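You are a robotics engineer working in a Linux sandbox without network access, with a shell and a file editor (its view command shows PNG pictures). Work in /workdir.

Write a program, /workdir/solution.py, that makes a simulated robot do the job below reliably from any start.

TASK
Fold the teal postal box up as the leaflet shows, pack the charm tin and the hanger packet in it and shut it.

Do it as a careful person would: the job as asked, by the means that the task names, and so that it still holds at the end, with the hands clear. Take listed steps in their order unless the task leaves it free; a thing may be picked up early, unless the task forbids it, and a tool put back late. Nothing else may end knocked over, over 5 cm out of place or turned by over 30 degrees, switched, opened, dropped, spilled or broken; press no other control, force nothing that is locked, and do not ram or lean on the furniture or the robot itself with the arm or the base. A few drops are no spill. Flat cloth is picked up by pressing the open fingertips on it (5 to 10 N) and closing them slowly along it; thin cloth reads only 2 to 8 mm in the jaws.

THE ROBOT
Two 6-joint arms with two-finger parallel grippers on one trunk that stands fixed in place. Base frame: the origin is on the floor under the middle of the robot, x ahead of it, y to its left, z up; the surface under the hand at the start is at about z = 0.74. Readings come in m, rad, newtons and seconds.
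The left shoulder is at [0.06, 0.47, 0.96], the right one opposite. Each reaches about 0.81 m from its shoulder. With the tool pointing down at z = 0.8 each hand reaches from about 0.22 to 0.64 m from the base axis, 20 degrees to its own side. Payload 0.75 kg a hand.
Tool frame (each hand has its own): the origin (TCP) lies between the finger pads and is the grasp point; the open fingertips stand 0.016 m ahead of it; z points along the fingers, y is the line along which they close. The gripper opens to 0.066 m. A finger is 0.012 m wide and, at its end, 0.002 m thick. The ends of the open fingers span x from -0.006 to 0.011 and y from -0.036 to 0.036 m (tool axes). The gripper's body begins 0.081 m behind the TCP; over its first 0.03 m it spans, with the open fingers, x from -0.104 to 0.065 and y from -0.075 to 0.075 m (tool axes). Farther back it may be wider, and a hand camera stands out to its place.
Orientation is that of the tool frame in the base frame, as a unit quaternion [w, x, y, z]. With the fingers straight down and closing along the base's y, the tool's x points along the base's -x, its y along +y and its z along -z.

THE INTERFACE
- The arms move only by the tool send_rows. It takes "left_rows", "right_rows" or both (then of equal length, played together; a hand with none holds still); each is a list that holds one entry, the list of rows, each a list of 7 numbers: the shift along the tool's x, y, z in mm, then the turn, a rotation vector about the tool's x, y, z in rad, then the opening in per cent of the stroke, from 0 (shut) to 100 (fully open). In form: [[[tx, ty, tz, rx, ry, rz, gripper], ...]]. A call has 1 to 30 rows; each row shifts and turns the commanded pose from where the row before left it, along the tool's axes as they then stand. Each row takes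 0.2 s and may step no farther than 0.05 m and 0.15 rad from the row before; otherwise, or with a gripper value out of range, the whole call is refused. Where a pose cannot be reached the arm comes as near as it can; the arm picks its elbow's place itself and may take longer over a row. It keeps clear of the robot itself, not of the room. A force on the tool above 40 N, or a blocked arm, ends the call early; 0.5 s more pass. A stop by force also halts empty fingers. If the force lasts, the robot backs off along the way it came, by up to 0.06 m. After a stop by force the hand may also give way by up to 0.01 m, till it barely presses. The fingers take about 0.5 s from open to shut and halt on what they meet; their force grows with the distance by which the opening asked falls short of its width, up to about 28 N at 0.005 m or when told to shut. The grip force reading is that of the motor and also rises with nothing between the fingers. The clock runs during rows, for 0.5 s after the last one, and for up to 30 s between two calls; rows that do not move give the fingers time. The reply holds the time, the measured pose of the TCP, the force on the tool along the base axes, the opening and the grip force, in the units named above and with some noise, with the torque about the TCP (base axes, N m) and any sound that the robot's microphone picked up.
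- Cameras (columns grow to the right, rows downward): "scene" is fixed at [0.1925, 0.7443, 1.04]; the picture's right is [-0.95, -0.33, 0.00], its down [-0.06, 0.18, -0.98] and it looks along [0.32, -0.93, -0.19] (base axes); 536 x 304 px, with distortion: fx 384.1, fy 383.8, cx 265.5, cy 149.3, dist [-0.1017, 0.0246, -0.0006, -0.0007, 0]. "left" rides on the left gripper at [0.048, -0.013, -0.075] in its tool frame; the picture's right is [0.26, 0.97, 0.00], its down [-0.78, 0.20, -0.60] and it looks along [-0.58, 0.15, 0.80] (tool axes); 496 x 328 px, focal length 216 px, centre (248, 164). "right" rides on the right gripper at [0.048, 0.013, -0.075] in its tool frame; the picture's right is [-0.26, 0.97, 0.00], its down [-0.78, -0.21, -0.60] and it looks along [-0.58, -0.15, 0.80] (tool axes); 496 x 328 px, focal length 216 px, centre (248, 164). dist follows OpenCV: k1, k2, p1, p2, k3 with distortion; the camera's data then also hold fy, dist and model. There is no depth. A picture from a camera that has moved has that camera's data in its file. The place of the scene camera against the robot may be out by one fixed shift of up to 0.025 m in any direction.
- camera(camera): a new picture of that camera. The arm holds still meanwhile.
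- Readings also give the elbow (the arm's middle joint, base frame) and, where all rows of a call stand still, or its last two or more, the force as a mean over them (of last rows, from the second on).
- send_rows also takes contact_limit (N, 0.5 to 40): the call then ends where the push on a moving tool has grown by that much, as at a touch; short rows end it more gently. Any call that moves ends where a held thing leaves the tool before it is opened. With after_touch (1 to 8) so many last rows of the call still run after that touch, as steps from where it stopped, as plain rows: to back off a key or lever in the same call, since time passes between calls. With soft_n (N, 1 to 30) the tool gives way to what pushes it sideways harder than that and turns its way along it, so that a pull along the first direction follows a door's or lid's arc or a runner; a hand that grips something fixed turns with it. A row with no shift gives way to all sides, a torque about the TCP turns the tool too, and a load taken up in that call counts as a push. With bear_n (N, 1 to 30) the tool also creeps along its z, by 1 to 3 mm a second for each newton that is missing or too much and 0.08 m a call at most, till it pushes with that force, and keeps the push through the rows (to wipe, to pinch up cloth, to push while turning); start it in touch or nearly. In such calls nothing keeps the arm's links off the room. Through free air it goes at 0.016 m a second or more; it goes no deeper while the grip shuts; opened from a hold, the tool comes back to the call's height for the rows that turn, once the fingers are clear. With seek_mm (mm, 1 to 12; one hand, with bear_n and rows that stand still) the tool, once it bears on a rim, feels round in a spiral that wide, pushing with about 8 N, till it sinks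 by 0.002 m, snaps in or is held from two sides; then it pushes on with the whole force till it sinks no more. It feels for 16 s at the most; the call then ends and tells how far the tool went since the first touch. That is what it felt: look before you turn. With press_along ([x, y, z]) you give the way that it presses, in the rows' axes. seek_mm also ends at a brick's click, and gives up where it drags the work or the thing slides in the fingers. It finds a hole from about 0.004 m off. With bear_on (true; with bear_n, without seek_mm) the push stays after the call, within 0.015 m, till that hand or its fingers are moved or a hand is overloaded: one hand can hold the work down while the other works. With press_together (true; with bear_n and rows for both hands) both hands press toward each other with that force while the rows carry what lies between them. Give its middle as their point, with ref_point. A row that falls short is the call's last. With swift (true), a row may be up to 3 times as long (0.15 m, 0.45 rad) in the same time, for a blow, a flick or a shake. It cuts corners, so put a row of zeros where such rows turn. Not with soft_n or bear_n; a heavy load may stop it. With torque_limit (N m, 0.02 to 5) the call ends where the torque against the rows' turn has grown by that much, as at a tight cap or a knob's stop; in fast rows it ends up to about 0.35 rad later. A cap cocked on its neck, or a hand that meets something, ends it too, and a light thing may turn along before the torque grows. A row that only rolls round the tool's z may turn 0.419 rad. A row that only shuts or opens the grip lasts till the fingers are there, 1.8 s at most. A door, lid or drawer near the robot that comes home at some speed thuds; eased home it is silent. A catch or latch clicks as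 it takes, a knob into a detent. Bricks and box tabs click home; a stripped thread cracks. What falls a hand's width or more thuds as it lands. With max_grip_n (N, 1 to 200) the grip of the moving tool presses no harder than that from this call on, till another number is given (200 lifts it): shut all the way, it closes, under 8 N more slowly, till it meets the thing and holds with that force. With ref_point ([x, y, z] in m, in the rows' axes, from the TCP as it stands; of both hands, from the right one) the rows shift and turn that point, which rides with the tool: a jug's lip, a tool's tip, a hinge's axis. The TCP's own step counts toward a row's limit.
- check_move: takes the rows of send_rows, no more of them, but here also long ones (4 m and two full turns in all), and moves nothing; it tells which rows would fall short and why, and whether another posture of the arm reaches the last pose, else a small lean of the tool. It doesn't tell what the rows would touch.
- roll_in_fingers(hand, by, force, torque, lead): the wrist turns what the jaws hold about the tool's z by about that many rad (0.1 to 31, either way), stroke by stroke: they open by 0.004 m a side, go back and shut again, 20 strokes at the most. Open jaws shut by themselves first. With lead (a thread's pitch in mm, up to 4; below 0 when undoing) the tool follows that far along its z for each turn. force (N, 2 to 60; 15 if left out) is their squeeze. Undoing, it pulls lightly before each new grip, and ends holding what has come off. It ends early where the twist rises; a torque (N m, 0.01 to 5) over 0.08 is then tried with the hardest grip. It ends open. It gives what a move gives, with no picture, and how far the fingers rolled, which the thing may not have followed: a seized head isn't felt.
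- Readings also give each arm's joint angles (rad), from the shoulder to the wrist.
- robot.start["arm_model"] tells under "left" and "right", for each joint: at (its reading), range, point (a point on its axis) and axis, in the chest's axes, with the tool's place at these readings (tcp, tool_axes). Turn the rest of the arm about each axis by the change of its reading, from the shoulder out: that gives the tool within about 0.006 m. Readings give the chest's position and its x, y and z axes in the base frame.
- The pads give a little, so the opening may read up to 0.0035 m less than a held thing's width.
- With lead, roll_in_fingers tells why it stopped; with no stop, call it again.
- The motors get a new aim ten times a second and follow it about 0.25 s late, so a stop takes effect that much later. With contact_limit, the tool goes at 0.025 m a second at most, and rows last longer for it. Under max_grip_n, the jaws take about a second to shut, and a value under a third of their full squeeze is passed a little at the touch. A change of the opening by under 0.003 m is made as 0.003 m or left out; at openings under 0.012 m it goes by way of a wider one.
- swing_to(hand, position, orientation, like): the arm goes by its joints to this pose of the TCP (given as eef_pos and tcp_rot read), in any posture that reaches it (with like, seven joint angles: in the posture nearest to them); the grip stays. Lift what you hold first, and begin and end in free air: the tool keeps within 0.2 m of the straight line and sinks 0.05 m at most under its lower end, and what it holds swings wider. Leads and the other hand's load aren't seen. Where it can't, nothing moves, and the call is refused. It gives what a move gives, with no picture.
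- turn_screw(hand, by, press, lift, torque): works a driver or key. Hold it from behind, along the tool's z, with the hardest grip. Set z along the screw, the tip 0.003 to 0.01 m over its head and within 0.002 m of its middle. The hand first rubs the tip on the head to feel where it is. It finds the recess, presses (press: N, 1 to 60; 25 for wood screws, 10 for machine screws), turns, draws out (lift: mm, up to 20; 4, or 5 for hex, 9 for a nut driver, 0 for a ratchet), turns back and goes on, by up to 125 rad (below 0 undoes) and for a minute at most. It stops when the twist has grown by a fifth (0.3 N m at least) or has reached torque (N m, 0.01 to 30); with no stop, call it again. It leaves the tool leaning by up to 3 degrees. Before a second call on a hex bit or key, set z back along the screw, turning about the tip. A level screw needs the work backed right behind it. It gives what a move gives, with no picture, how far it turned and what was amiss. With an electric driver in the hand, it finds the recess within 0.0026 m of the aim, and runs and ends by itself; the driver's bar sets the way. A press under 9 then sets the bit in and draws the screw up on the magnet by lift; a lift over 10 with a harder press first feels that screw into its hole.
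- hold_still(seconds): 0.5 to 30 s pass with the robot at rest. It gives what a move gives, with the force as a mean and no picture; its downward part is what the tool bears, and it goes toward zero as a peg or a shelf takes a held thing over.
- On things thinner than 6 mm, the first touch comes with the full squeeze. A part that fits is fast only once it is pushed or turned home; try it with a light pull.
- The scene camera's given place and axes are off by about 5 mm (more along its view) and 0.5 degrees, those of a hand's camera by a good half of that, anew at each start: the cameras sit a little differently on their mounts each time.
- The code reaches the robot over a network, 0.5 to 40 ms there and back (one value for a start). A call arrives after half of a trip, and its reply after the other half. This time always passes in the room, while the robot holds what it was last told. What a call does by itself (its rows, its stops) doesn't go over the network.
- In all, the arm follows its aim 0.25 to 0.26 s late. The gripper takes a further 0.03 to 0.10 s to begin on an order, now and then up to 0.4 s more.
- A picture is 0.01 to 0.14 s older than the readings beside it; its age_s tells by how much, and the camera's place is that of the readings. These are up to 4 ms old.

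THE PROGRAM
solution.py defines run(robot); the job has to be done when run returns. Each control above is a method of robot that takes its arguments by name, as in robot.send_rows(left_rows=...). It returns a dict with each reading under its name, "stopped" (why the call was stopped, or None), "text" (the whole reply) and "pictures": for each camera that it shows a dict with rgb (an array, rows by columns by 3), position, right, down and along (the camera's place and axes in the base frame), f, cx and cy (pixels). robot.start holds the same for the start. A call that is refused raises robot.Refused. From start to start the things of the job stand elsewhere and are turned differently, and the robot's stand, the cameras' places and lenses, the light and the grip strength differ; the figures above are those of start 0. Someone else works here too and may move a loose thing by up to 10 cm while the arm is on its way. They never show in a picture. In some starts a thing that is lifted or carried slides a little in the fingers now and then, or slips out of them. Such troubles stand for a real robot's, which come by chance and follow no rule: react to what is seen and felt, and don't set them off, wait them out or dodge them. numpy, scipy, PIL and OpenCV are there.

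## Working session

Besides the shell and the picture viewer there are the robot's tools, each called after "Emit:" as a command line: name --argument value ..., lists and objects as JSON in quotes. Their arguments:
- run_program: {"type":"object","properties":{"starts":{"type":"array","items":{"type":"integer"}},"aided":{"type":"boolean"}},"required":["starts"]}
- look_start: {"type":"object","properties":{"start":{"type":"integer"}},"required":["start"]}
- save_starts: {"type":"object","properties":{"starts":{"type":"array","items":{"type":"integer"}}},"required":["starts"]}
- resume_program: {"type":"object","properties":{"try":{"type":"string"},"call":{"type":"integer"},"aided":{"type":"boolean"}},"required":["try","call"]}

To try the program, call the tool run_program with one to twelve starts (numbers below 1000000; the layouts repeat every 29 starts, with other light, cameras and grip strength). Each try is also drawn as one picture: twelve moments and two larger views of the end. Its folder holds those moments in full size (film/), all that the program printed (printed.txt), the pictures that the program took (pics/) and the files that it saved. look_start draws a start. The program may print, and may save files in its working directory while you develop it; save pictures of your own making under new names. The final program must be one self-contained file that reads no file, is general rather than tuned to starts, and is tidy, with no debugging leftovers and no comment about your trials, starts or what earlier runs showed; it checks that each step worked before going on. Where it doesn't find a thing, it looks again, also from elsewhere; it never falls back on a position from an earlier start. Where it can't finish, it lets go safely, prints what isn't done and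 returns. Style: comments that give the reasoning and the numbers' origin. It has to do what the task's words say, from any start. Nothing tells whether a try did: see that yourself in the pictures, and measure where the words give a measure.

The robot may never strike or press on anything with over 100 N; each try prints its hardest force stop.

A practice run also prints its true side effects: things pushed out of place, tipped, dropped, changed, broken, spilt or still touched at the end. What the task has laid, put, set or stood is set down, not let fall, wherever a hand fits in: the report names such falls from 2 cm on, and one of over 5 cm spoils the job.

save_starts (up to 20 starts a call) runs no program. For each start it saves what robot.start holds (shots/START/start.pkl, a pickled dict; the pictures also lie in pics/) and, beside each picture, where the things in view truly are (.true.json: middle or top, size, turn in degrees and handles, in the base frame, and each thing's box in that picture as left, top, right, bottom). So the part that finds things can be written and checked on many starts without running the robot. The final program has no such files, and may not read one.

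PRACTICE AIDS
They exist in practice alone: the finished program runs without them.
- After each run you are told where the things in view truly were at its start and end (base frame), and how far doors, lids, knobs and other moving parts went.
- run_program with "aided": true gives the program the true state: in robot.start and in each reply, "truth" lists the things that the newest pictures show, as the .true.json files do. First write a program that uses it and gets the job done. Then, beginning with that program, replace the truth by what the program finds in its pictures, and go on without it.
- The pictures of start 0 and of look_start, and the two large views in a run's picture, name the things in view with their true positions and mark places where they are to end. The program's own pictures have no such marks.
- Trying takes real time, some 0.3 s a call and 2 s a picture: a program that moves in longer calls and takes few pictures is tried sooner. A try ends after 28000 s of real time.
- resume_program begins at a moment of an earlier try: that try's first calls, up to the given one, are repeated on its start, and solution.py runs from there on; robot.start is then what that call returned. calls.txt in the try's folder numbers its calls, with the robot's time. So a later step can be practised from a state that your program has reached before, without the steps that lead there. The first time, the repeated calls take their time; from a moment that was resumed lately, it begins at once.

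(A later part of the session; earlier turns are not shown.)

Emit:
run_program --starts '[110,111,112,113,114,115,116,117,118,119]'

```text
start 110: the program ran to its end; ended at 1346 s after 873 calls; force stops 0; side effects: none; picture: runs/118_start110/film.png
truly, at the start (base frame, m): teal postal box middle [0.371, -0.039, 0.741], turned -69.0 degrees; charm tin middle [0.281, 0.135, 0.748], turned -173.0 degrees; teal postal box inside top [0.373, -0.038, 0.743], turned -69.0 degrees; hanger packet middle [0.506, -0.277, 0.748], turned 68.0 degrees; teal postal box left side middle [0.338, 0.051, 0.741], turned to 0.0 degrees (shut 90.0, open 0.0); teal postal box left back ear middle [0.406, 0.076, 0.741], turned to 0.0 degrees (shut 90.0, open 0.0); teal postal box left front ear middle [0.267, 0.024, 0.741], turned to -0.0 degrees (shut 90.0, open 0.0); teal postal box back wall middle [0.44, -0.013, 0.741], turned to -0.0 degrees (shut 90.0, open 0.0); teal postal box front wall middle [0.302, -0.065, 0.741], turned to -0.0 degrees (shut 90.0, open 0.0); teal postal box right front ear middle [0.335, -0.155, 0.741], turned to -0.0 degrees (shut 90.0, open 0.0); teal postal box right side middle [0.405, -0.129, 0.741], turned to 0.0 degrees (shut 90.0, open 0.0); teal postal box left lid wing middle [0.476, 0.092, 0.741], turned to 0.0 degrees (shut 90.0, open 0.0); teal postal box wall top middle [0.281, -0.073, 0.741], turned to -0.0 degrees (shut 90.0, open 0.0); teal postal box inner wall middle [0.26, -0.081, 0.741], turned to 0.0 degrees (shut 90.0, open 0.0); teal postal box lid middle [0.505, 0.011, 0.741], turned to -0.0 degrees (shut 90.0, open 0.0); teal postal box right back ear middle [0.474, -0.103, 0.741], turned to 0.0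 degrees (shut 90.0, open 0.0)
truly, at the end (base frame, m): teal postal box inside top [0.379, -0.065, 0.743], turned -1.0 degrees; teal postal box wall top middle [0.378, -0.118, 0.78], turned to 94.2 degrees (shut 90.0, open 0.0); teal postal box front wall middle [0.378, -0.121, 0.761], turned to 89.3 degrees (shut 90.0, open 0.0); teal postal box inner wall middle [0.378, -0.114, 0.761], turned to 84.8 degrees (shut 90.0, open 0.0); teal postal box lid flap middle [0.378, -0.109, 0.761], turned to 83.9 degrees (shut 90.0, open 0.0); teal postal box back wall middle [0.38, -0.012, 0.761], turned to 87.0 degrees (shut 90.0, open 0.0); teal postal box lid middle [0.379, -0.06, 0.778], turned to 95.4 degrees (shut 90.0, open 0.0); teal postal box right side middle [0.455, -0.068, 0.761], turned to 91.2 degrees (shut 90.0, open 0.0); teal postal box left side middle [0.303, -0.065, 0.761], turned to 91.5 degrees (shut 90.0, open 0.0); box leaflet middle [0.726, -0.137, 0.873], turned -86.0 degrees; glass cabochon middle [0.4, -0.6, 0.758], turned -90.0 degrees; inked core middle [0.48, -0.6, 0.76], turned -90.0 degrees
truly, parts that move: teal postal box left side turns from 90 (shut) to 0 (open) degrees: 0 at the start, 0 to 159.9 on the way, 91.5 at the end; teal postal box left back ear turns from 90 (shut) to 0 (open) degrees: 0 at the start, -76.6 to 152.8 on the way, 89.4 at the end; teal postal box left front ear turns from 90 (shut) to 0 (open) degrees: -0 at the start, -76.7 to 153.5 on the way, 89.5 at the end; teal postal box back wall turns from 90 (shut) to 0 (open) degrees: -0 at the start, -2.4 to 90.7 on the way, 87 at the end; teal postal box front wall turns from 90 (shut) to 0 (open) degrees: -0 at the start, -0 to 90.9 on the way, 89.3 at the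 end; teal postal box right front ear turns from 90 (shut) to 0 (open) degrees: -0 at the start, -66.8 to 150.9 on the way, 89.5 at the end; teal postal box right side turns from 90 (shut) to 0 (open) degrees: 0 at the start, 0 to 158.5 on the way, 91.2 at the end; teal postal box left lid wing turns from 90 (shut) to 0 (open) degrees: 0 at the start, 0 to 167.8 on the way, 99.3 at the end
folding the lid up: stopped in row 3 (left hand): the held thing left the tool; the commanded pose is now the measured one
The box is folded, packed and shut.

start 111: the program ran to its end; ended at 1372 s after 877 calls; force stops 0; side effects: none; picture: runs/118_start111/film.png
truly, at the start (base frame, m): teal postal box middle [0.353, -0.145, 0.741], turned -73.0 degrees; charm tin middle [0.321, 0.046, 0.748], turned 34.0 degrees; teal postal box inside top [0.354, -0.144, 0.743], turned -73.0 degrees; hanger packet middle [0.488, -0.302, 0.748], turned 11.0 degrees; teal postal box left back ear middle [0.395, -0.032, 0.741], turned to 0.0 degrees (shut 90.0, open 0.0); teal postal box left side middle [0.325, -0.053, 0.741], turned to 0.0 degrees (shut 90.0, open 0.0); teal postal box left lid wing middle [0.466, -0.021, 0.741], turned to 0.0 degrees (shut 90.0, open 0.0); teal postal box left front ear middle [0.253, -0.075, 0.741], turned to -0.0 degrees (shut 90.0, open 0.0); teal postal box back wall middle [0.423, -0.123, 0.741], turned to -0.0 degrees (shut 90.0, open 0.0); teal postal box lid middle [0.489, -0.103, 0.741], turned to -0.0 degrees (shut 90.0, open 0.0); teal postal box front wall middle [0.282, -0.166, 0.741], turned to -0.0 degrees (shut 90.0, open 0.0); teal postal box right front ear middle [0.309, -0.258, 0.741], turned to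 -0.0 degrees (shut 90.0, open 0.0); teal postal box right side middle [0.381, -0.237, 0.741], turned to 0.0 degrees (shut 90.0, open 0.0); teal postal box wall top middle [0.26, -0.173, 0.741], turned to -0.0 degrees (shut 90.0, open 0.0); teal postal box lid flap middle [0.55, -0.085, 0.741], turned to 0.0 degrees (shut 90.0, open 0.0); teal postal box inner wall middle [0.239, -0.179, 0.741], turned to 0.0 degrees (shut 90.0, open 0.0)
truly, at the end (base frame, m): teal postal box inside top [0.395, -0.08, 0.743], turned 2.0 degrees; teal postal box wall top middle [0.397, -0.133, 0.781], turned to 86.8 degrees (shut 90.0, open 0.0); teal postal box front wall middle [0.397, -0.136, 0.761], turned to 89.2 degrees (shut 90.0, open 0.0); teal postal box inner wall middle [0.397, -0.129, 0.762], turned to 92.1 degrees (shut 90.0, open 0.0); teal postal box lid flap middle [0.397, -0.125, 0.762], turned to 84.4 degrees (shut 90.0, open 0.0); teal postal box back wall middle [0.393, -0.027, 0.761], turned to 87.0 degrees (shut 90.0, open 0.0); teal postal box lid middle [0.395, -0.075, 0.779], turned to 95.0 degrees (shut 90.0, open 0.0); teal postal box right side middle [0.472, -0.08, 0.761], turned to 90.4 degrees (shut 90.0, open 0.0); teal postal box left side middle [0.319, -0.085, 0.761], turned to 90.5 degrees (shut 90.0, open 0.0); box leaflet middle [0.678, -0.124, 0.873], turned -92.0 degrees
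truly, parts that move: teal postal box left back ear turns from 90 (shut) to 0 (open) degrees: 0 at the start, -76.7 to 153 on the way, 89.3 at the end; teal postal box left side turns from 90 (shut) to 0 (open) degrees: 0 at the start, 0 to 159.7 on the way, 90.5 at the end; teal postal box left lid wing turns from 90 (shut) to 0 (open) degrees: 0 at the start, -0.2 to 165.4 on the way, 97.9 at the end; teal postal box left front ear turns from 90 (shut) to 0 (open) degrees: -0 at the start, -76.7 to 152.9 on the way, 89.5 at the end; teal postal box back wall turns from 90 (shut) to 0 (open) degrees: -0 at the start, -2.3 to 90.7 on the way, 87 at the end; teal postal box lid turns from 90 (shut) to 0 (open) degrees: -0 at the start, -0 to 95 on the way, 95 at the end; teal postal box front wall turns from 90 (shut) to 0 (open) degrees: -0 at the start, -0 to 91 on the way, 89.2 at the end; teal postal box right front ear turns from 90 (shut) to 0 (open) degrees: -0 at the start, -68.9 to 152.3 on the way, 89.5 at the end
The box is folded, packed and shut.

start 112: the program ran to its end; ended at 1320 s after 860 calls; force stops 0; side effects: none; picture: runs/118_start112/film.png
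truly, at the start (base frame, m): teal postal box middle [0.392, -0.042, 0.741], turned -124.0 degrees; charm tin middle [0.471, 0.298, 0.748], turned 7.0 degrees; teal postal box inside top [0.393, -0.043, 0.743], turned -124.0 degrees; hanger packet middle [0.415, -0.279, 0.748], turned -139.0 degrees; teal postal box right side middle [0.338, -0.122, 0.741], turned to 0.0 degrees (shut 90.0, open 0.0); teal postal box right front ear middle [0.276, -0.079, 0.741], turned to -0.0 degrees (shut 90.0, open 0.0); teal postal box right back ear middle [0.398, -0.163, 0.741], turned to 0.0 degrees (shut 90.0, open 0.0); teal postal box front wall middle [0.331, -0.001, 0.741], turned to -0.0 degrees (shut 90.0, open 0.0); teal postal box back wall middle [0.453, -0.084, 0.741], turned to -0.0 degrees (shut 90.0, open 0.0); teal postal box right lid wing middle [0.463, -0.195, 0.741], turned to 0.0 degrees (shut 90.0, open 0.0); teal postal box wall top middle [0.312, 0.012, 0.741], turned to -0.0 degrees (shut 90.0, open 0.0); teal postal box inner wall middle [0.294, 0.025, 0.741], turned to 0.0 degrees (shut 90.0, open 0.0); teal postal box lid middle [0.509, -0.123, 0.741], turned to -0.0 degrees (shut 90.0, open 0.0); teal postal box left side middle [0.447, 0.037, 0.741], turned to 0.0 degrees (shut 90.0, open 0.0); teal postal box left front ear middle [0.385, 0.079, 0.741], turned to -0.0 degrees (shut 90.0, open 0.0); teal postal box left back ear middle [0.507, -0.005, 0.741], turned to 0.0 degrees (shut 90.0, open 0.0)
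truly, at the end (base frame, m): teal postal box inside top [0.398, 0.073, 0.743], turned -178.0 degrees; teal postal box wall top middle [0.396, 0.126, 0.78], turned to 94.9 degrees (shut 90.0, open 0.0); teal postal box back wall middle [0.399, 0.02, 0.761], turned to 87.1 degrees (shut 90.0, open 0.0); teal postal box front wall middle [0.396, 0.129, 0.761], turned to 89.3 degrees (shut 90.0, open 0.0); teal postal box inner wall middle [0.396, 0.122, 0.761], turned to 84.0 degrees (shut 90.0, open 0.0); teal postal box lid flap middle [0.396, 0.118, 0.759], turned to 82.7 degrees (shut 90.0, open 0.0); teal postal box lid middle [0.398, 0.068, 0.777], turned to 96.6 degrees (shut 90.0, open 0.0); teal postal box right side middle [0.322, 0.073, 0.761], turned to 90.9 degrees (shut 90.0, open 0.0); teal postal box left side middle [0.474, 0.077, 0.761], turned to 90.8 degrees (shut 90.0, open 0.0); box leaflet middle [0.731, -0.074, 0.873], turned -87.0 degrees
truly, parts that move: teal postal box right side turns from 90 (shut) to 0 (open) degrees: 0 at the start, 0 to 158 on the way, 90.9 at the end; teal postal box right front ear turns from 90 (shut) to 0 (open) degrees: -0 at the start, -70.6 to 151.8 on the way, 89.5 at the end; teal postal box right back ear turns from 90 (shut) to 0 (open) degrees: 0 at the start, -70.6 to 152.8 on the way, 89.3 at the end; teal postal box front wall turns from 90 (shut) to 0 (open) degrees: -0 at the start, -0 to 90.8 on the way, 89.3 at the end; teal postal box back wall turns from 90 (shut) to 0 (open) degrees: -0 at the start, -2.4 to 90.7 on the way, 87.1 at the end; teal postal box right lid wing turns from 90 (shut) to 0 (open) degrees: 0 at the start, 0 to 172 on the way, 102 at the end; teal postal box wall top turns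 from 90 (shut) to 0 (open) degrees: -0 at the start, -0 to 95.2 on the way, 94.9 at the end; teal postal box inner wall turns from 90 (shut) to 0 (open) degrees: 0 at the start, 0 to 108.7 on the way, 84 at the end
folding the lid up: stopped in row 3 (right hand): the held thing left the tool; the commanded pose is now the measured one
The box is folded, packed and shut.

start 113: the program ran to its end; ended at 1463 s after 936 calls; force stops 0; side effects: none; picture: runs/118_start113/film.png
truly, at the start (base frame, m): teal postal box middle [0.373, -0.108, 0.741], turned -62.0 degrees; charm tin middle [0.322, 0.116, 0.748], turned 93.0 degrees; teal postal box inside top [0.375, -0.107, 0.743], turned -62.0 degrees; hanger packet middle [0.305, -0.34, 0.748], turned -179.0 degrees; teal postal box left back ear middle [0.393, 0.011, 0.741], turned to 0.0 degrees (shut 90.0, open 0.0); teal postal box left side middle [0.328, -0.023, 0.741], turned to 0.0 degrees (shut 90.0, open 0.0); teal postal box left lid wing middle [0.46, 0.036, 0.741], turned to 0.0 degrees (shut 90.0, open 0.0); teal postal box left front ear middle [0.262, -0.059, 0.741], turned to -0.0 degrees (shut 90.0, open 0.0); teal postal box back wall middle [0.438, -0.073, 0.741], turned to -0.0 degrees (shut 90.0, open 0.0); teal postal box lid middle [0.499, -0.041, 0.741], turned to -0.0 degrees (shut 90.0, open 0.0); teal postal box front wall middle [0.308, -0.143, 0.741], turned to -0.0 degrees (shut 90.0, open 0.0); teal postal box right front ear middle [0.352, -0.228, 0.741], turned to -0.0 degrees (shut 90.0, open 0.0); teal postal box lid flap middle [0.555, -0.011, 0.741], turned to 0.0 degrees (shut 90.0, open 0.0); teal postal box wall top middle [0.288, -0.154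, 0.741], turned to -0.0 degrees (shut 90.0, open 0.0); teal postal box right side middle [0.419, -0.193, 0.741], turned to 0.0 degrees (shut 90.0, open 0.0); teal postal box inner wall middle [0.268, -0.164, 0.741], turned to 0.0 degrees (shut 90.0, open 0.0)
truly, at the end (base frame, m): teal postal box inside top [0.38, -0.071, 0.743], turned -1.0 degrees; teal postal box wall top middle [0.38, -0.124, 0.781], turned to 90.3 degrees (shut 90.0, open 0.0); teal postal box front wall middle [0.38, -0.127, 0.761], turned to 89.2 degrees (shut 90.0, open 0.0); teal postal box inner wall middle [0.38, -0.12, 0.761], turned to 88.6 degrees (shut 90.0, open 0.0); teal postal box lid flap middle [0.38, -0.116, 0.763], turned to 84.8 degrees (shut 90.0, open 0.0); teal postal box back wall middle [0.381, -0.018, 0.761], turned to 86.9 degrees (shut 90.0, open 0.0); teal postal box lid middle [0.38, -0.066, 0.779], turned to 94.5 degrees (shut 90.0, open 0.0); teal postal box left side middle [0.304, -0.072, 0.761], turned to 89.6 degrees (shut 90.0, open 0.0); teal postal box right side middle [0.457, -0.074, 0.761], turned to 90.1 degrees (shut 90.0, open 0.0); box leaflet middle [0.683, -0.147, 0.873], turned -94.0 degrees; inked core middle [0.43, -0.6, 0.76], turned -90.0 degrees; glass cabochon middle [0.35, -0.6, 0.758], turned -90.0 degrees; sample charm middle [0.504, -0.6, 0.754], turned -90.0 degrees
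truly, parts that move: teal postal box left back ear turns from 90 (shut) to 0 (open) degrees: 0 at the start, -75.5 to 152.9 on the way, 89.3 at the end; teal postal box left side turns from 90 (shut) to 0 (open) degrees: 0 at the start, 0 to 159.5 on the way, 89.6 at the end; teal postal box left lid wing turns from 90 (shut) to 0 (open) degrees: 0 at the start, 0 to 170.1 on the way, 101 at the end; teal postal box left front ear turns from 90 (shut) to 0 (open) degrees: -0 at the start, -75.5 to 152 on the way, 89.5 at the end; teal postal box back wall turns from 90 (shut) to 0 (open) degrees: -0 at the start, -2.2 to 90.8 on the way, 86.9 at the end; teal postal box lid turns from 90 (shut) to 0 (open) degrees: -0 at the start, -0 to 94.5 on the way, 94.5 at the end; teal postal box front wall turns from 90 (shut) to 0 (open) degrees: -0 at the start, -0 to 90.8 on the way, 89.2 at the end; teal postal box right front ear turns from 90 (shut) to 0 (open) degrees: -0 at the start, -67.8 to 151.1 on the way, 89.5 at the end
The box is folded, packed and shut.

start 114: the program ran to its end; ended at 1552 s after 1002 calls; force stops 0; side effects: none; picture: runs/118_start114/film.png
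truly, at the start (base frame, m): teal postal box middle [0.476, -0.043, 0.741], turned -3.0 degrees; charm tin middle [0.337, 0.001, 0.748], turned 112.0 degrees; teal postal box inside top [0.476, -0.042, 0.743], turned -3.0 degrees; hanger packet middle [0.53, -0.316, 0.748], turned -99.0 degrees; teal postal box left back ear middle [0.384, 0.034, 0.741], turned to 0.0 degrees (shut 90.0, open 0.0); teal postal box left lid wing middle [0.398, 0.105, 0.741], turned to 0.0 degrees (shut 90.0, open 0.0); teal postal box left side middle [0.38, -0.039, 0.741], turned to 0.0 degrees (shut 90.0, open 0.0); teal postal box lid middle [0.483, 0.099, 0.741], turned to -0.0 degrees (shut 90.0, open 0.0); teal postal box back wall middle [0.48, 0.03, 0.741], turned to -0.0 degrees (shut 90.0, open 0.0); teal postal box lid flap middle [0.486, 0.163, 0.741], turned to 0.0 degrees (shut 90.0, open 0.0); teal postal box left front ear middle [0.377, -0.113, 0.741], turned to -0.0 degrees (shut 90.0, open 0.0); teal postal box right lid wing middle [0.569, 0.097, 0.741], turned to 0.0 degrees (shut 90.0, open 0.0); teal postal box front wall middle [0.473, -0.117, 0.741], turned to -0.0 degrees (shut 90.0, open 0.0); teal postal box inner wall middle [0.47, -0.162, 0.741], turned to 0.0 degrees (shut 90.0, open 0.0); teal postal box right back ear middle [0.576, 0.025, 0.741], turned to 0.0 degrees (shut 90.0, open 0.0); teal postal box wall top middle [0.471, -0.14, 0.741], turned to -0.0 degrees (shut 90.0, open 0.0)
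truly, at the end (base frame, m): teal postal box inside top [0.384, -0.059, 0.743], turned -1.0 degrees; teal postal box wall top middle [0.382, -0.112, 0.781], turned to 88.9 degrees (shut 90.0, open 0.0); teal postal box front wall middle [0.382, -0.116, 0.761], turned to 89.2 degrees (shut 90.0, open 0.0); teal postal box inner wall middle [0.382, -0.108, 0.761], turned to 90.1 degrees (shut 90.0, open 0.0); teal postal box back wall middle [0.385, -0.006, 0.761], turned to 87.1 degrees (shut 90.0, open 0.0); teal postal box lid flap middle [0.383, -0.104, 0.759], turned to 82.7 degrees (shut 90.0, open 0.0); teal postal box lid middle [0.384, -0.054, 0.777], turned to 96.6 degrees (shut 90.0, open 0.0); teal postal box left side middle [0.307, -0.059, 0.761], turned to 90.8 degrees (shut 90.0, open 0.0); teal postal box left lid wing middle [0.314, -0.054, 0.763], turned to 99.9 degrees (shut 90.0, open 0.0); teal postal box right side middle [0.46, -0.063, 0.761], turned to 90.8 degrees (shut 90.0, open 0.0); glass cabochon middle [0.45, -0.55, 0.758], turned -90.0 degrees
truly, parts that move: teal postal box left back ear turns from 90 (shut) to 0 (open) degrees: 0 at the start, -73.5 to 153 on the way, 89.3 at the end; teal postal box left lid wing turns from 90 (shut) to 0 (open) degrees: 0 at the start, 0 to 168.5 on the way, 99.9 at the end; teal postal box left side turns from 90 (shut) to 0 (open) degrees: 0 at the start, 0 to 158.9 on the way, 90.8 at the end; teal postal box lid turns from 90 (shut) to 0 (open) degrees: -0 at the start, -0 to 96.6 on the way, 96.6 at the end; teal postal box back wall turns from 90 (shut) to 0 (open) degrees: -0 at the start, -1.9 to 90.7 on the way, 87.1 at the end; teal postal box lid flap turns from 90 (shut) to 0 (open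) degrees: 0 at the start, 0 to 118.2 on the way, 82.7 at the end; teal postal box left front ear turns from 90 (shut) to 0 (open) degrees: -0 at the start, -73.5 to 152.8 on the way, 89.5 at the end; teal postal box right lid wing turns from 90 (shut) to 0 (open) degrees: 0 at the start, 0 to 170.2 on the way, 100.5 at the end
folding an ear: stopped in row 4 (left hand): the held thing left the tool; the commanded pose is now the measured one
folding a wing: a panel doesn't give way
shutting the lid: a panel doesn't give way
The box is folded, packed and shut.

start 115: the program ran to its end; ended at 1299 s after 817 calls; force stops 0; side effects: none; picture: runs/118_start115/film.png
truly, at the start (base frame, m): teal postal box middle [0.386, -0.068, 0.741], turned 31.0 degrees; charm tin middle [0.275, 0.225, 0.748], turned 55.0 degrees; teal postal box inside top [0.385, -0.067, 0.743], turned 31.0 degrees; hanger packet middle [0.512, -0.281, 0.748], turned -108.0 degrees; teal postal box inner wall middle [0.447, -0.171, 0.741], turned to 0.0 degrees (shut 90.0, open 0.0); teal postal box left front ear middle [0.342, -0.182, 0.741], turned to -0.0 degrees (shut 90.0, open 0.0); teal postal box wall top middle [0.435, -0.151, 0.741], turned to -0.0 degrees (shut 90.0, open 0.0); teal postal box front wall middle [0.423, -0.132, 0.741], turned to -0.0 degrees (shut 90.0, open 0.0); teal postal box left side middle [0.303, -0.117, 0.741], turned to 0.0 degrees (shut 90.0, open 0.0); teal postal box right front ear middle [0.506, -0.083, 0.741], turned to -0.0 degrees (shut 90.0, open 0.0); teal postal box lid middle [0.313, 0.054, 0.741], turned to -0.0 degrees (shut 90.0, open 0.0); teal postal box right side middle [0.468, -0.019, 0.741],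 turned to 0.0 degrees (shut 90.0, open 0.0); teal postal box lid flap middle [0.28, 0.109, 0.741], turned to 0.0 degrees (shut 90.0, open 0.0); teal postal box left lid wing middle [0.238, 0.012, 0.741], turned to 0.0 degrees (shut 90.0, open 0.0); teal postal box left back ear middle [0.266, -0.054, 0.741], turned to 0.0 degrees (shut 90.0, open 0.0); teal postal box back wall middle [0.348, -0.005, 0.741], turned to -0.0 degrees (shut 90.0, open 0.0)
truly, at the end (base frame, m): teal postal box inside top [0.387, -0.074, 0.743], turned -2.0 degrees; teal postal box wall top middle [0.385, -0.126, 0.781], turned to 81.2 degrees (shut 90.0, open 0.0); teal postal box front wall middle [0.385, -0.13, 0.761], turned to 89.3 degrees (shut 90.0, open 0.0); teal postal box inner wall middle [0.385, -0.123, 0.762], turned to 97.7 degrees (shut 90.0, open 0.0); teal postal box back wall middle [0.389, -0.02, 0.761], turned to 87.1 degrees (shut 90.0, open 0.0); teal postal box lid flap middle [0.385, -0.118, 0.76], turned to 83.3 degrees (shut 90.0, open 0.0); teal postal box lid middle [0.387, -0.068, 0.778], turned to 96.1 degrees (shut 90.0, open 0.0); teal postal box left side middle [0.311, -0.073, 0.761], turned to 91.4 degrees (shut 90.0, open 0.0); teal postal box right side middle [0.463, -0.078, 0.761], turned to 90.9 degrees (shut 90.0, open 0.0); box leaflet middle [0.701, -0.111, 0.873], turned -99.0 degrees; glass cabochon middle [0.4, -0.55, 0.758], turned -90.0 degrees; inked core middle [0.48, -0.55, 0.76], turned -90.0 degrees; sample charm middle [0.554, -0.55, 0.754], turned -90.0 degrees; left layer board middle [0.475, -0.585, 0.749], turned -90.0 degrees; brass bezel middle [0.41, -0.62, 0.752], turned -90.0 degrees
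truly, parts that move: teal postal box inner wall turns from 90 (shut) to 0 (open) degrees: 0 at the start, 0 to 107.7 on the way, 97.7 at the end; teal postal box left front ear turns from 90 (shut) to 0 (open) degrees: -0 at the start, -77.3 to 153.3 on the way, 89.5 at the end; teal postal box wall top turns from 90 (shut) to 0 (open) degrees: -0 at the start, -0 to 94.6 on the way, 81.2 at the end; teal postal box front wall turns from 90 (shut) to 0 (open) degrees: -0 at the start, -0 to 91 on the way, 89.3 at the end; teal postal box left side turns from 90 (shut) to 0 (open) degrees: 0 at the start, 0 to 160 on the way, 91.4 at the end; teal postal box right front ear turns from 90 (shut) to 0 (open) degrees: -0 at the start, -68.3 to 149.9 on the way, 89.5 at the end; teal postal box lid turns from 90 (shut) to 0 (open) degrees: -0 at the start, -0 to 96.1 on the way, 96.1 at the end; teal postal box right side turns from 90 (shut) to 0 (open) degrees: 0 at the start, 0 to 158.6 on the way, 90.9 at the end
The box is folded, packed and shut.

start 116: the program ran to its end; ended at 1522 s after 942 calls; force stops 0; side effects: none; picture: runs/118_start116/film.png
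truly, at the start (base frame, m): teal postal box middle [0.457, -0.03, 0.741], turned 107.0 degrees; charm tin middle [0.567, 0.22, 0.748], turned -77.0 degrees; teal postal box inside top [0.455, -0.03, 0.743], turned 107.0 degrees; hanger packet middle [0.418, -0.231, 0.748], turned -94.0 degrees; teal postal box right back ear middle [0.359, 0.041, 0.741], turned to 0.0 degrees (shut 90.0, open 0.0); teal postal box right lid wing middle [0.294, 0.011, 0.741], turned to 0.0 degrees (shut 90.0, open 0.0); teal postal box right side middle [0.429, 0.062, 0.741], turned to 0.0 degrees (shut 90.0, open 0.0); teal postal box left back ear middle [0.415, -0.143, 0.741], turned to 0.0 degrees (shut 90.0, open 0.0); teal postal box left lid wing middle [0.343, -0.154, 0.741], turned to 0.0 degrees (shut 90.0, open 0.0); teal postal box left side middle [0.485, -0.122, 0.741], turned to 0.0 degrees (shut 90.0, open 0.0); teal postal box right front ear middle [0.501, 0.084, 0.741], turned to -0.0 degrees (shut 90.0, open 0.0); teal postal box back wall middle [0.386, -0.051, 0.741], turned to -0.0 degrees (shut 90.0, open 0.0); teal postal box lid middle [0.321, -0.071, 0.741], turned to -0.0 degrees (shut 90.0, open 0.0); teal postal box lid flap middle [0.259, -0.089, 0.741], turned to 0.0 degrees (shut 90.0, open 0.0); teal postal box left front ear middle [0.556, -0.1, 0.741], turned to -0.0 degrees (shut 90.0, open 0.0); teal postal box front wall middle [0.528, -0.009, 0.741], turned to -0.0 degrees (shut 90.0, open 0.0)
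truly, at the end (base frame, m): teal postal box middle [0.386, 0.078, 0.741], turned 179.0 degrees; charm tin middle [0.419, 0.079, 0.751], turned -78.0 degrees; teal postal box inside top [0.386, 0.077, 0.743], turned 179.0 degrees; hanger packet middle [0.354, 0.076, 0.751], turned -90.0 degrees; teal postal box lid flap middle [0.382, -0.097, 0.817], turned to 67.2 degrees (shut 90.0, open 0.0); teal postal box wall top middle [0.388, 0.129, 0.78], turned to 93.9 degrees (shut 90.0, open 0.0); teal postal box right lid wing middle [0.314, -0.049, 0.791], turned to 100.8 degrees (shut 90.0, open 0.0); teal postal box front wall middle [0.388, 0.133, 0.761], turned to 89.3 degrees (shut 90.0, open 0.0); teal postal box inner wall middle [0.388, 0.125, 0.761], turned to 85.0 degrees (shut 90.0, open 0.0); teal postal box lid middle [0.383, -0.056, 0.778], turned to 10.1 degrees (shut 90.0, open 0.0); teal postal box right side middle [0.31, 0.08, 0.761], turned to 90.6 degrees (shut 90.0, open 0.0); teal postal box left lid wing middle [0.452, -0.053, 0.791], turned to 101.4 degrees (shut 90.0, open 0.0); teal postal box right back ear middle [0.331, 0.029, 0.761], turned to 90.0 degrees (shut 90.0, open 0.0); teal postal box left side middle [0.463, 0.076, 0.761], turned to 90.6 degrees (shut 90.0, open 0.0); teal postal box left back ear middle [0.439, 0.025, 0.761], turned to 88.2 degrees (shut 90.0, open 0.0); teal postal box back wall middle [0.384, 0.006, 0.748], turned to 18.8 degrees (shut 90.0, open 0.0)
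truly, parts that move: teal postal box right back ear turns from 90 (shut) to 0 (open) degrees: 0 at the start, -71.2 to 153.3 on the way, 90 at the end; teal postal box right lid wing turns from 90 (shut) to 0 (open) degrees: 0 at the start, 0 to 168.7 on the way, 100.8 at the end; teal postal box right side turns from 90 (shut) to 0 (open) degrees: 0 at the start, 0 to 158.1 on the way, 90.6 at the end; teal postal box left back ear turns from 90 (shut) to 0 (open) degrees: 0 at the start, -73 to 150.6 on the way, 88.2 at the end; teal postal box left lid wing turns from 90 (shut) to 0 (open) degrees: 0 at the start, -0.1 to 170.5 on the way, 101.4 at the end; teal postal box left side turns from 90 (shut) to 0 (open) degrees: 0 at the start, 0 to 158.7 on the way, 90.6 at the end; teal postal box right front ear turns from 90 (shut) to 0 (open) degrees: -0 at the start, -71.2 to 152 on the way, 89.5 at the end; teal postal box back wall turns from 90 (shut) to 0 (open) degrees: -0 at the start, -1.9 to 90.7 on the way, 18.8 at the end
folding the inner wall: stopped in row 4 (left hand): the held thing left the tool; the commanded pose is now the measured one
shutting the lid: no room for the hand
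shutting the lid: no room for the hand
shutting the lid: no room for the hand
shutting the lid: no room for the hand
shutting the lid: no room for the hand
Gave up: shutting the lid. Not done: shutting the lid.

start 117: the program ran to its end; ended at 1430 s after 897 calls; force stops 0; side effects: none; picture: runs/118_start117/film.png
truly, at the start (base frame, m): teal postal box middle [0.303, 0.085, 0.741], turned -52.0 degrees; charm tin middle [0.246, 0.348, 0.748], turned 166.0 degrees; teal postal box inside top [0.304, 0.086, 0.743], turned -52.0 degrees; hanger packet middle [0.436, -0.032, 0.748], turned -14.0 degrees; box leaflet middle [0.496, 0.39, 0.873], turned -50.0 degrees; teal postal box right side middle [0.362, 0.009, 0.741], turned to 0.0 degrees (shut 90.0, open 0.0); teal postal box right front ear middle [0.302, -0.037, 0.741], turned to -0.0 degrees (shut 90.0, open 0.0); teal postal box left lid wing middle [0.364, 0.241, 0.741], turned to 0.0 degrees (shut 90.0, open 0.0); teal postal box right back ear middle [0.419, 0.054, 0.741], turned to 0.0 degrees (shut 90.0, open 0.0); teal postal box front wall middle [0.244, 0.039, 0.741], turned to -0.0 degrees (shut 90.0, open 0.0); teal postal box lid flap middle [0.466, 0.211, 0.741], turned to 0.0 degrees (shut 90.0, open 0.0); teal postal box wall top middle [0.226, 0.025, 0.741], turned to -0.0 degrees (shut 90.0, open 0.0); teal postal box inner wall middle [0.209, 0.012, 0.741], turned to 0.0 degrees (shut 90.0, open 0.0); teal postal box back wall middle [0.361, 0.13, 0.741], turned to -0.0 degrees (shut 90.0, open 0.0); teal postal box left back ear middle [0.302, 0.205, 0.741], turned to 0.0 degrees (shut 90.0, open 0.0); teal postal box lid middle [0.415, 0.172, 0.741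], turned to -0.0 degrees (shut 90.0, open 0.0)
truly, at the end (base frame, m): teal postal box inside top [0.395, -0.074, 0.743], turned 2.0 degrees; teal postal box wall top middle [0.397, -0.126, 0.781], turned to 89.9 degrees (shut 90.0, open 0.0); teal postal box front wall middle [0.397, -0.13, 0.761], turned to 89.2 degrees (shut 90.0, open 0.0); teal postal box inner wall middle [0.397, -0.122, 0.761], turned to 89.0 degrees (shut 90.0, open 0.0); teal postal box lid flap middle [0.397, -0.118, 0.762], turned to 84.5 degrees (shut 90.0, open 0.0); teal postal box back wall middle [0.393, -0.02, 0.761], turned to 86.9 degrees (shut 90.0, open 0.0); teal postal box lid middle [0.395, -0.068, 0.779], turned to 94.9 degrees (shut 90.0, open 0.0); teal postal box right side middle [0.471, -0.073, 0.761], turned to 90.6 degrees (shut 90.0, open 0.0); teal postal box left side middle [0.319, -0.078, 0.761], turned to 90.2 degrees (shut 90.0, open 0.0); glass cabochon middle [0.672, -0.247, 0.758], turned -45.0 degrees; inked core middle [0.728, -0.191, 0.76], turned -45.0 degrees; box leaflet middle [0.496, 0.39, 0.873], turned -50.0 degrees; left layer board middle [0.75, -0.219, 0.749], turned -45.0 degrees; navy card back middle [0.829, -0.19, 0.758], turned -45.0 degrees
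truly, parts that move: teal postal box right side turns from 90 (shut) to 0 (open) degrees: 0 at the start, -0.1 to 158.7 on the way, 90.6 at the end; teal postal box right front ear turns from 90 (shut) to 0 (open) degrees: -0 at the start, -68 to 152.1 on the way, 89.5 at the end; teal postal box left lid wing turns from 90 (shut) to 0 (open) degrees: 0 at the start, 0 to 167.3 on the way, 99.3 at the end; teal postal box right back ear turns from 90 (shut) to 0 (open) degrees: 0 at the start, -73 to 149.4 on the way, 89.3 at the end; teal postal box front wall turns from 90 (shut) to 0 (open) degrees: -0 at the start, -0 to 90.9 on the way, 89.2 at the end; teal postal box lid flap turns from 90 (shut) to 0 (open) degrees: 0 at the start, 0 to 117.9 on the way, 84.5 at the end; teal postal box wall top turns from 90 (shut) to 0 (open) degrees: -0 at the start, -0.1 to 94.9 on the way, 89.9 at the end; teal postal box inner wall turns from 90 (shut) to 0 (open) degrees: 0 at the start, 0 to 111.2 on the way, 89 at the end
The box is folded, packed and shut.

start 118: the program ran to its end; ended at 1366 s after 853 calls; force stops 0; side effects: none; picture: runs/118_start118/film.png
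truly, at the start (base frame, m): teal postal box middle [0.399, 0.024, 0.741], turned -123.0 degrees; charm tin middle [0.493, 0.212, 0.748], turned -138.0 degrees; teal postal box inside top [0.4, 0.023, 0.743], turned -123.0 degrees; hanger packet middle [0.531, -0.323, 0.748], turned 20.0 degrees; teal postal box wall top middle [0.318, 0.077, 0.741], turned to -0.0 degrees (shut 90.0, open 0.0); teal postal box inner wall middle [0.299, 0.089, 0.741], turned to 0.0 degrees (shut 90.0, open 0.0); teal postal box front wall middle [0.337, 0.064, 0.741], turned to -0.0 degrees (shut 90.0, open 0.0); teal postal box left front ear middle [0.389, 0.145, 0.741], turned to -0.0 degrees (shut 90.0, open 0.0); teal postal box left side middle [0.451, 0.104, 0.741], turned to 0.0 degrees (shut 90.0, open 0.0); teal postal box right front ear middle [0.283, -0.015, 0.741], turned to -0.0 degrees (shut 90.0, open 0.0); teal postal box right side middle [0.346, -0.057, 0.741], turned to 0.0 degrees (shut 90.0, open 0.0); teal postal box right back ear middle [0.407, -0.097, 0.741], turned to 0.0 degrees (shut 90.0, open 0.0); teal postal box back wall middle [0.46, -0.017, 0.741], turned to -0.0 degrees (shut 90.0, open 0.0); teal postal box left back ear middle [0.512, 0.064, 0.741], turned to 0.0 degrees (shut 90.0, open 0.0); teal postal box right lid wing middle [0.472, -0.128, 0.741], turned to 0.0 degrees (shut 90.0, open 0.0); teal postal box lid middle [0.518, -0.055, 0.741], turned to -0.0 degrees (shut 90.0, open 0.0)
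truly, at the end (base frame, m): teal postal box middle [0.393, 0.081, 0.741], turned 177.0 degrees; teal postal box inside top [0.393, 0.08, 0.743], turned 177.0 degrees; teal postal box wall top middle [0.396, 0.132, 0.781], turned to 82.9 degrees (shut 90.0, open 0.0); teal postal box front wall middle [0.396, 0.136, 0.761], turned to 89.3 degrees (shut 90.0, open 0.0); teal postal box inner wall middle [0.396, 0.129, 0.762], turned to 96.0 degrees (shut 90.0, open 0.0); teal postal box lid flap middle [0.396, 0.124, 0.763], turned to 85.0 degrees (shut 90.0, open 0.0); teal postal box back wall middle [0.391, 0.026, 0.761], turned to 86.9 degrees (shut 90.0, open 0.0); teal postal box lid middle [0.393, 0.074, 0.779], turned to 94.4 degrees (shut 90.0, open 0.0); teal postal box right side middle [0.317, 0.085, 0.761], turned to 90.5 degrees (shut 90.0, open 0.0); teal postal box left side middle [0.47, 0.078, 0.761], turned to 90.2 degrees (shut 90.0, open 0.0); box leaflet middle [0.791, 0.046, 0.873], turned -92.0 degrees
truly, parts that move: teal postal box wall top turns from 90 (shut) to 0 (open) degrees: -0 at the start, -0 to 94.7 on the way, 82.9 at the end; teal postal box inner wall turns from 90 (shut) to 0 (open) degrees: 0 at the start, 0 to 108.9 on the way, 96 at the end; teal postal box front wall turns from 90 (shut) to 0 (open) degrees: -0 at the start, -0 to 90.9 on the way, 89.3 at the end; teal postal box left front ear turns from 90 (shut) to 0 (open) degrees: -0 at the start, -66.5 to 150.1 on the way, 89.5 at the end; teal postal box left side turns from 90 (shut) to 0 (open) degrees: 0 at the start, 0 to 158.4 on the way, 90.2 at the end; teal postal box right front ear turns from 90 (shut) to 0 (open) degrees: -0 at the start, -75.6 to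 153.4 on the way, 89.5 at the end; teal postal box right side turns from 90 (shut) to 0 (open) degrees: 0 at the start, 0 to 159.5 on the way, 90.5 at the end; teal postal box right back ear turns from 90 (shut) to 0 (open) degrees: 0 at the start, -75.5 to 152.7 on the way, 89.3 at the end
The box is folded, packed and shut.

start 119: the program ran to its end; ended at 1220 s after 778 calls; force stops 0; side effects: none; picture: runs/118_start119/film.png
truly, at the start (base frame, m): teal postal box middle [0.461, -0.057, 0.741], turned -167.0 degrees; charm tin middle [0.458, 0.269, 0.748], turned -6.0 degrees; teal postal box inside top [0.462, -0.059, 0.743], turned -167.0 degrees; hanger packet middle [0.463, 0.172, 0.748], turned 66.0 degrees; teal postal box right side middle [0.368, -0.079, 0.741], turned to 0.0 degrees (shut 90.0, open 0.0); teal postal box right front ear middle [0.351, -0.006, 0.741], turned to -0.0 degrees (shut 90.0, open 0.0); teal postal box right back ear middle [0.385, -0.15, 0.741], turned to 0.0 degrees (shut 90.0, open 0.0); teal postal box inner wall middle [0.434, 0.059, 0.741], turned to 0.0 degrees (shut 90.0, open 0.0); teal postal box right lid wing middle [0.411, -0.217, 0.741], turned to 0.0 degrees (shut 90.0, open 0.0); teal postal box front wall middle [0.444, 0.015, 0.741], turned to -0.0 degrees (shut 90.0, open 0.0); teal postal box wall top middle [0.439, 0.037, 0.741], turned to -0.0 degrees (shut 90.0, open 0.0); teal postal box back wall middle [0.478, -0.129, 0.741], turned to -0.0 degrees (shut 90.0, open 0.0); teal postal box lid middle [0.494, -0.195, 0.741], turned to -0.0 degrees (shut 90.0, open 0.0); teal postal box left side middle [0.555, -0.035, 0.741], turned to 0.0 degrees (shut 90.0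, open 0.0); teal postal box lid flap middle [0.509, -0.258, 0.741], turned to 0.0 degrees (shut 90.0, open 0.0); teal postal box left front ear middle [0.537, 0.038, 0.741], turned to -0.0 degrees (shut 90.0, open 0.0)
truly, at the end (base frame, m): teal postal box middle [0.391, 0.077, 0.741], turned 176.0 degrees; charm tin middle [0.421, 0.074, 0.751], turned -66.0 degrees; teal postal box inside top [0.391, 0.076, 0.743], turned 176.0 degrees; hanger packet middle [0.36, 0.079, 0.751], turned -179.0 degrees; teal postal box lid flap middle [0.38, -0.096, 0.821], turned to 63.1 degrees (shut 90.0, open 0.0); teal postal box wall top middle [0.394, 0.128, 0.781], turned to 85.2 degrees (shut 90.0, open 0.0); teal postal box left lid wing middle [0.452, -0.055, 0.793], turned to 101.6 degrees (shut 90.0, open 0.0); teal postal box lid middle [0.382, -0.055, 0.78], turned to 13.0 degrees (shut 90.0, open 0.0); teal postal box front wall middle [0.394, 0.132, 0.761], turned to 89.2 degrees (shut 90.0, open 0.0); teal postal box inner wall middle [0.394, 0.124, 0.762], turned to 93.7 degrees (shut 90.0, open 0.0); teal postal box right side middle [0.315, 0.082, 0.761], turned to 90.3 degrees (shut 90.0, open 0.0); teal postal box right lid wing middle [0.313, -0.046, 0.793], turned to 100.2 degrees (shut 90.0, open 0.0); teal postal box right back ear middle [0.334, 0.03, 0.761], turned to 88.9 degrees (shut 90.0, open 0.0); teal postal box left side middle [0.467, 0.072, 0.761], turned to 90.5 degrees (shut 90.0, open 0.0); teal postal box left back ear middle [0.442, 0.023, 0.761], turned to 89.0 degrees (shut 90.0, open 0.0); teal postal box back wall middle [0.386, 0.005, 0.748], turned to 18.7 degrees (shut 90.0, open 0.0)
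truly, parts that move: teal postal box right side turns from 90 (shut) to 0 (open) degrees: 0 at the start, 0 to 158.3 on the way, 90.3 at the end; teal postal box right front ear turns from 90 (shut) to 0 (open) degrees: -0 at the start, -72.1 to 153 on the way, 89.5 at the end; teal postal box right back ear turns from 90 (shut) to 0 (open) degrees: 0 at the start, -72 to 151.9 on the way, 88.9 at the end; teal postal box inner wall turns from 90 (shut) to 0 (open) degrees: 0 at the start, 0 to 108.7 on the way, 93.7 at the end; teal postal box right lid wing turns from 90 (shut) to 0 (open) degrees: 0 at the start, 0 to 168.1 on the way, 100.2 at the end; teal postal box front wall turns from 90 (shut) to 0 (open) degrees: -0 at the start, -0 to 91.1 on the way, 89.2 at the end; teal postal box wall top turns from 90 (shut) to 0 (open) degrees: -0 at the start, -0.1 to 95.4 on the way, 85.2 at the end; teal postal box back wall turns from 90 (shut) to 0 (open) degrees: -0 at the start, -1.4 to 90.7 on the way, 18.7 at the end
folding the lid: the finger has slipped off the card's edge
shutting the lid: no room for the hand
shutting the lid: no room for the hand
shutting the lid: no room for the hand
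shutting the lid: no room for the hand
shutting the lid: no room for the hand
Gave up: shutting the lid. Not done: shutting the lid.
```

```bash
cd /workdir; grep -n "def choose" -A22 src/f_work.py; grep -n "def clearance" -A22 src/f_work.py; grep -n "def room" -A22 src/f_work.py; cat tmp/pc.py
```

```text
81:    def choose(self, options, judge, enough=0.01):
82-        """The first option that leaves enough room, else the one that leaves most."""
83-        best = -np.inf, None
84-        for option in options:
85-            score = judge(option)
86-            if score > best[0]:
87-                best = score, option
88-            if score >= enough:
89-                break
90-        self.chosen(*best)
91-        if best[0] < -0.006:  # by then the margins in clearance() are used up
92-            raise Setback("no room for the hand")
93-        return best[1]
94-
95-    def aside(self, hand, pose):
96-        """A waiting place on the arm's own side, clear of the box and the leaflet."""
97-        p, R = pose
98-        side = -SIGN[hand]
99-        p = vec(np.clip(p[0], 0.33, 0.42), self.middle + side * max(0.16, side * (p[1] - self.middle)), max(p[2], TABLE + 0.12))
100-        while gap_to_box(hand_points((p, R), STROKE), self.box) < 0.02:
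101-            p = p + Z * 0.01
102-        return p - self.site.leaflet[1] * max(0, 0.03 - self.site.gap_to_leaflet(hand_points((p, R), STROKE))), R
103-
63:    def clearance(self, hand, stages, touches=(), others=None):
64-        """The least room over the stages (pose, box, opening): to joint ends, stand, table, box and the other hand's points."""
65-        least = np.inf
66-        for (a, _, _), (b, _, _) in zip(stages, stages[1:]):
67-            poses = [between(a, b, s) for s in np.linspace(0, 1, 6)]
68-            jump = np.abs(np.diff([ik(hand, *pose)[0] for pose in poses], axis=0)).max()
69-            least = min(least, (1 - jump) / 10, *(joint_margin(hand, pose) / 10 for pose in poses))
70-        for pose, box, width in stages:
71-            if least < -0.01:
72-                break
73-            body, fingers = (pose[0] + part @ pose[1].T for part in (BODY_SKIN, finger_skin(width)))
74-            least = min(least, self.room(hand, pose, width), body[:, 2].min() - TABLE - 0.005)
75-            if least > -0.01:
76-                least = min(least, gap_to_box(body, box) - 0.005, gap_to_box(fingers, box, touches) + 0.002)
77-            if least > -0.01 and others is not None:
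78-                least = min(least, others.query(np.vstack([body, fingers]))[0].min() - 0.015)
79-        return least
80-
81-    def choose(self, options, judge, enough=0.01):
82-        """The first option that leaves enough room, else the one that leaves most."""
83-        best = -np.inf, None
84-        for option in options:
85-            score = judge(option)
54:    def room(self, hand, pose, width=0.0):
55-        """How much room the arm has in this pose, in m; a joint's margin of 0.1 rad counts as 0.01 m."""
56-        asked = fk(hand, ik(hand, *pose)[0] - self.rig.eyes.offsets(hand))
57-        points = hand_points(pose, width)
58-        low = points[points[:, 2] < TABLE + 0.04]
59-        return min(joint_margin(hand, asked) / 10, gap_to_stand(hand_points(asked, width)) - 0.017, gap_to_stand(points),
60-                   self.site.gap_to_leaflet(points),
61-                   *(t.gap(low) for t in self.things if len(low) and t.place is not None and t is not self.carried))
62-
63-    def clearance(self, hand, stages, touches=(), others=None):
64-        """The least room over the stages (pose, box, opening): to joint ends, stand, table, box and the other hand's points."""
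65-        least = np.inf
66-        for (a, _, _), (b, _, _) in zip(stages, stages[1:]):
67-            poses = [between(a, b, s) for s in np.linspace(0, 1, 6)]
68-            jump = np.abs(np.diff([ik(hand, *pose)[0] for pose in poses], axis=0)).max()
69-            least = min(least, (1 - jump) / 10, *(joint_margin(hand, pose) / 10 for pose in poses))
70-        for pose, box, width in stages:
71-            if least < -0.01:
72-                break
73-            body, fingers = (pose[0] + part @ pose[1].T for part in (BODY_SKIN, finger_skin(width)))
74-            least = min(least, self.room(hand, pose, width), body[:, 2].min() - TABLE - 0.005)
75-            if least > -0.01:
76-                least = min(least, gap_to_box(body, box) - 0.005, gap_to_box(fingers, box, touches) + 0.002)
import sys,pickle,os,time; sys.path.insert(0,'/workdir')
from solution import *
import solution
def load(path):
    d,extra=pickle.load(open('/workdir/runs/'+path,'rb'))
    g=object.__new__(Rig); g.__dict__.update(unplain(d))
    j=Job(g); j.__dict__.update(unplain(extra))
    j.chosen=lambda s,o: setattr(j,'last',(s,o))
    return j
if __name__=='__main__':
    j=load(sys.argv[1]); print(j.box, j.flip, j.middle, [(t.name,t.place,j.local(t.place)) for t in j.things])
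    print('top', (j.box.corners()[:,2].max()-TABLE)*1000)
    for n,(R,t) in j.box.frames().items():
        if n in('back','lid','flap','wingL','wingR'): print(n, j.local(t+PANELS[n].corners@R.T).round().tolist())
    th=j.things[1]
    for hand in HANDS:
      for a,v in product((-135,-120,120,135),(437,300,240,180,120,60,15,-30)):
        out=''
        for lean in (0,12,22,35):
            best=max((j.clearance(hand,[(grasp(j.at(a,v,48),h,l),j.box,0.044)],j.flat_panels()),h,l) for h in range(0,360,30) for l in {lean,-lean})
            out+=' %.3f/%d/%d'%best
        print(hand,a,v,out)
```

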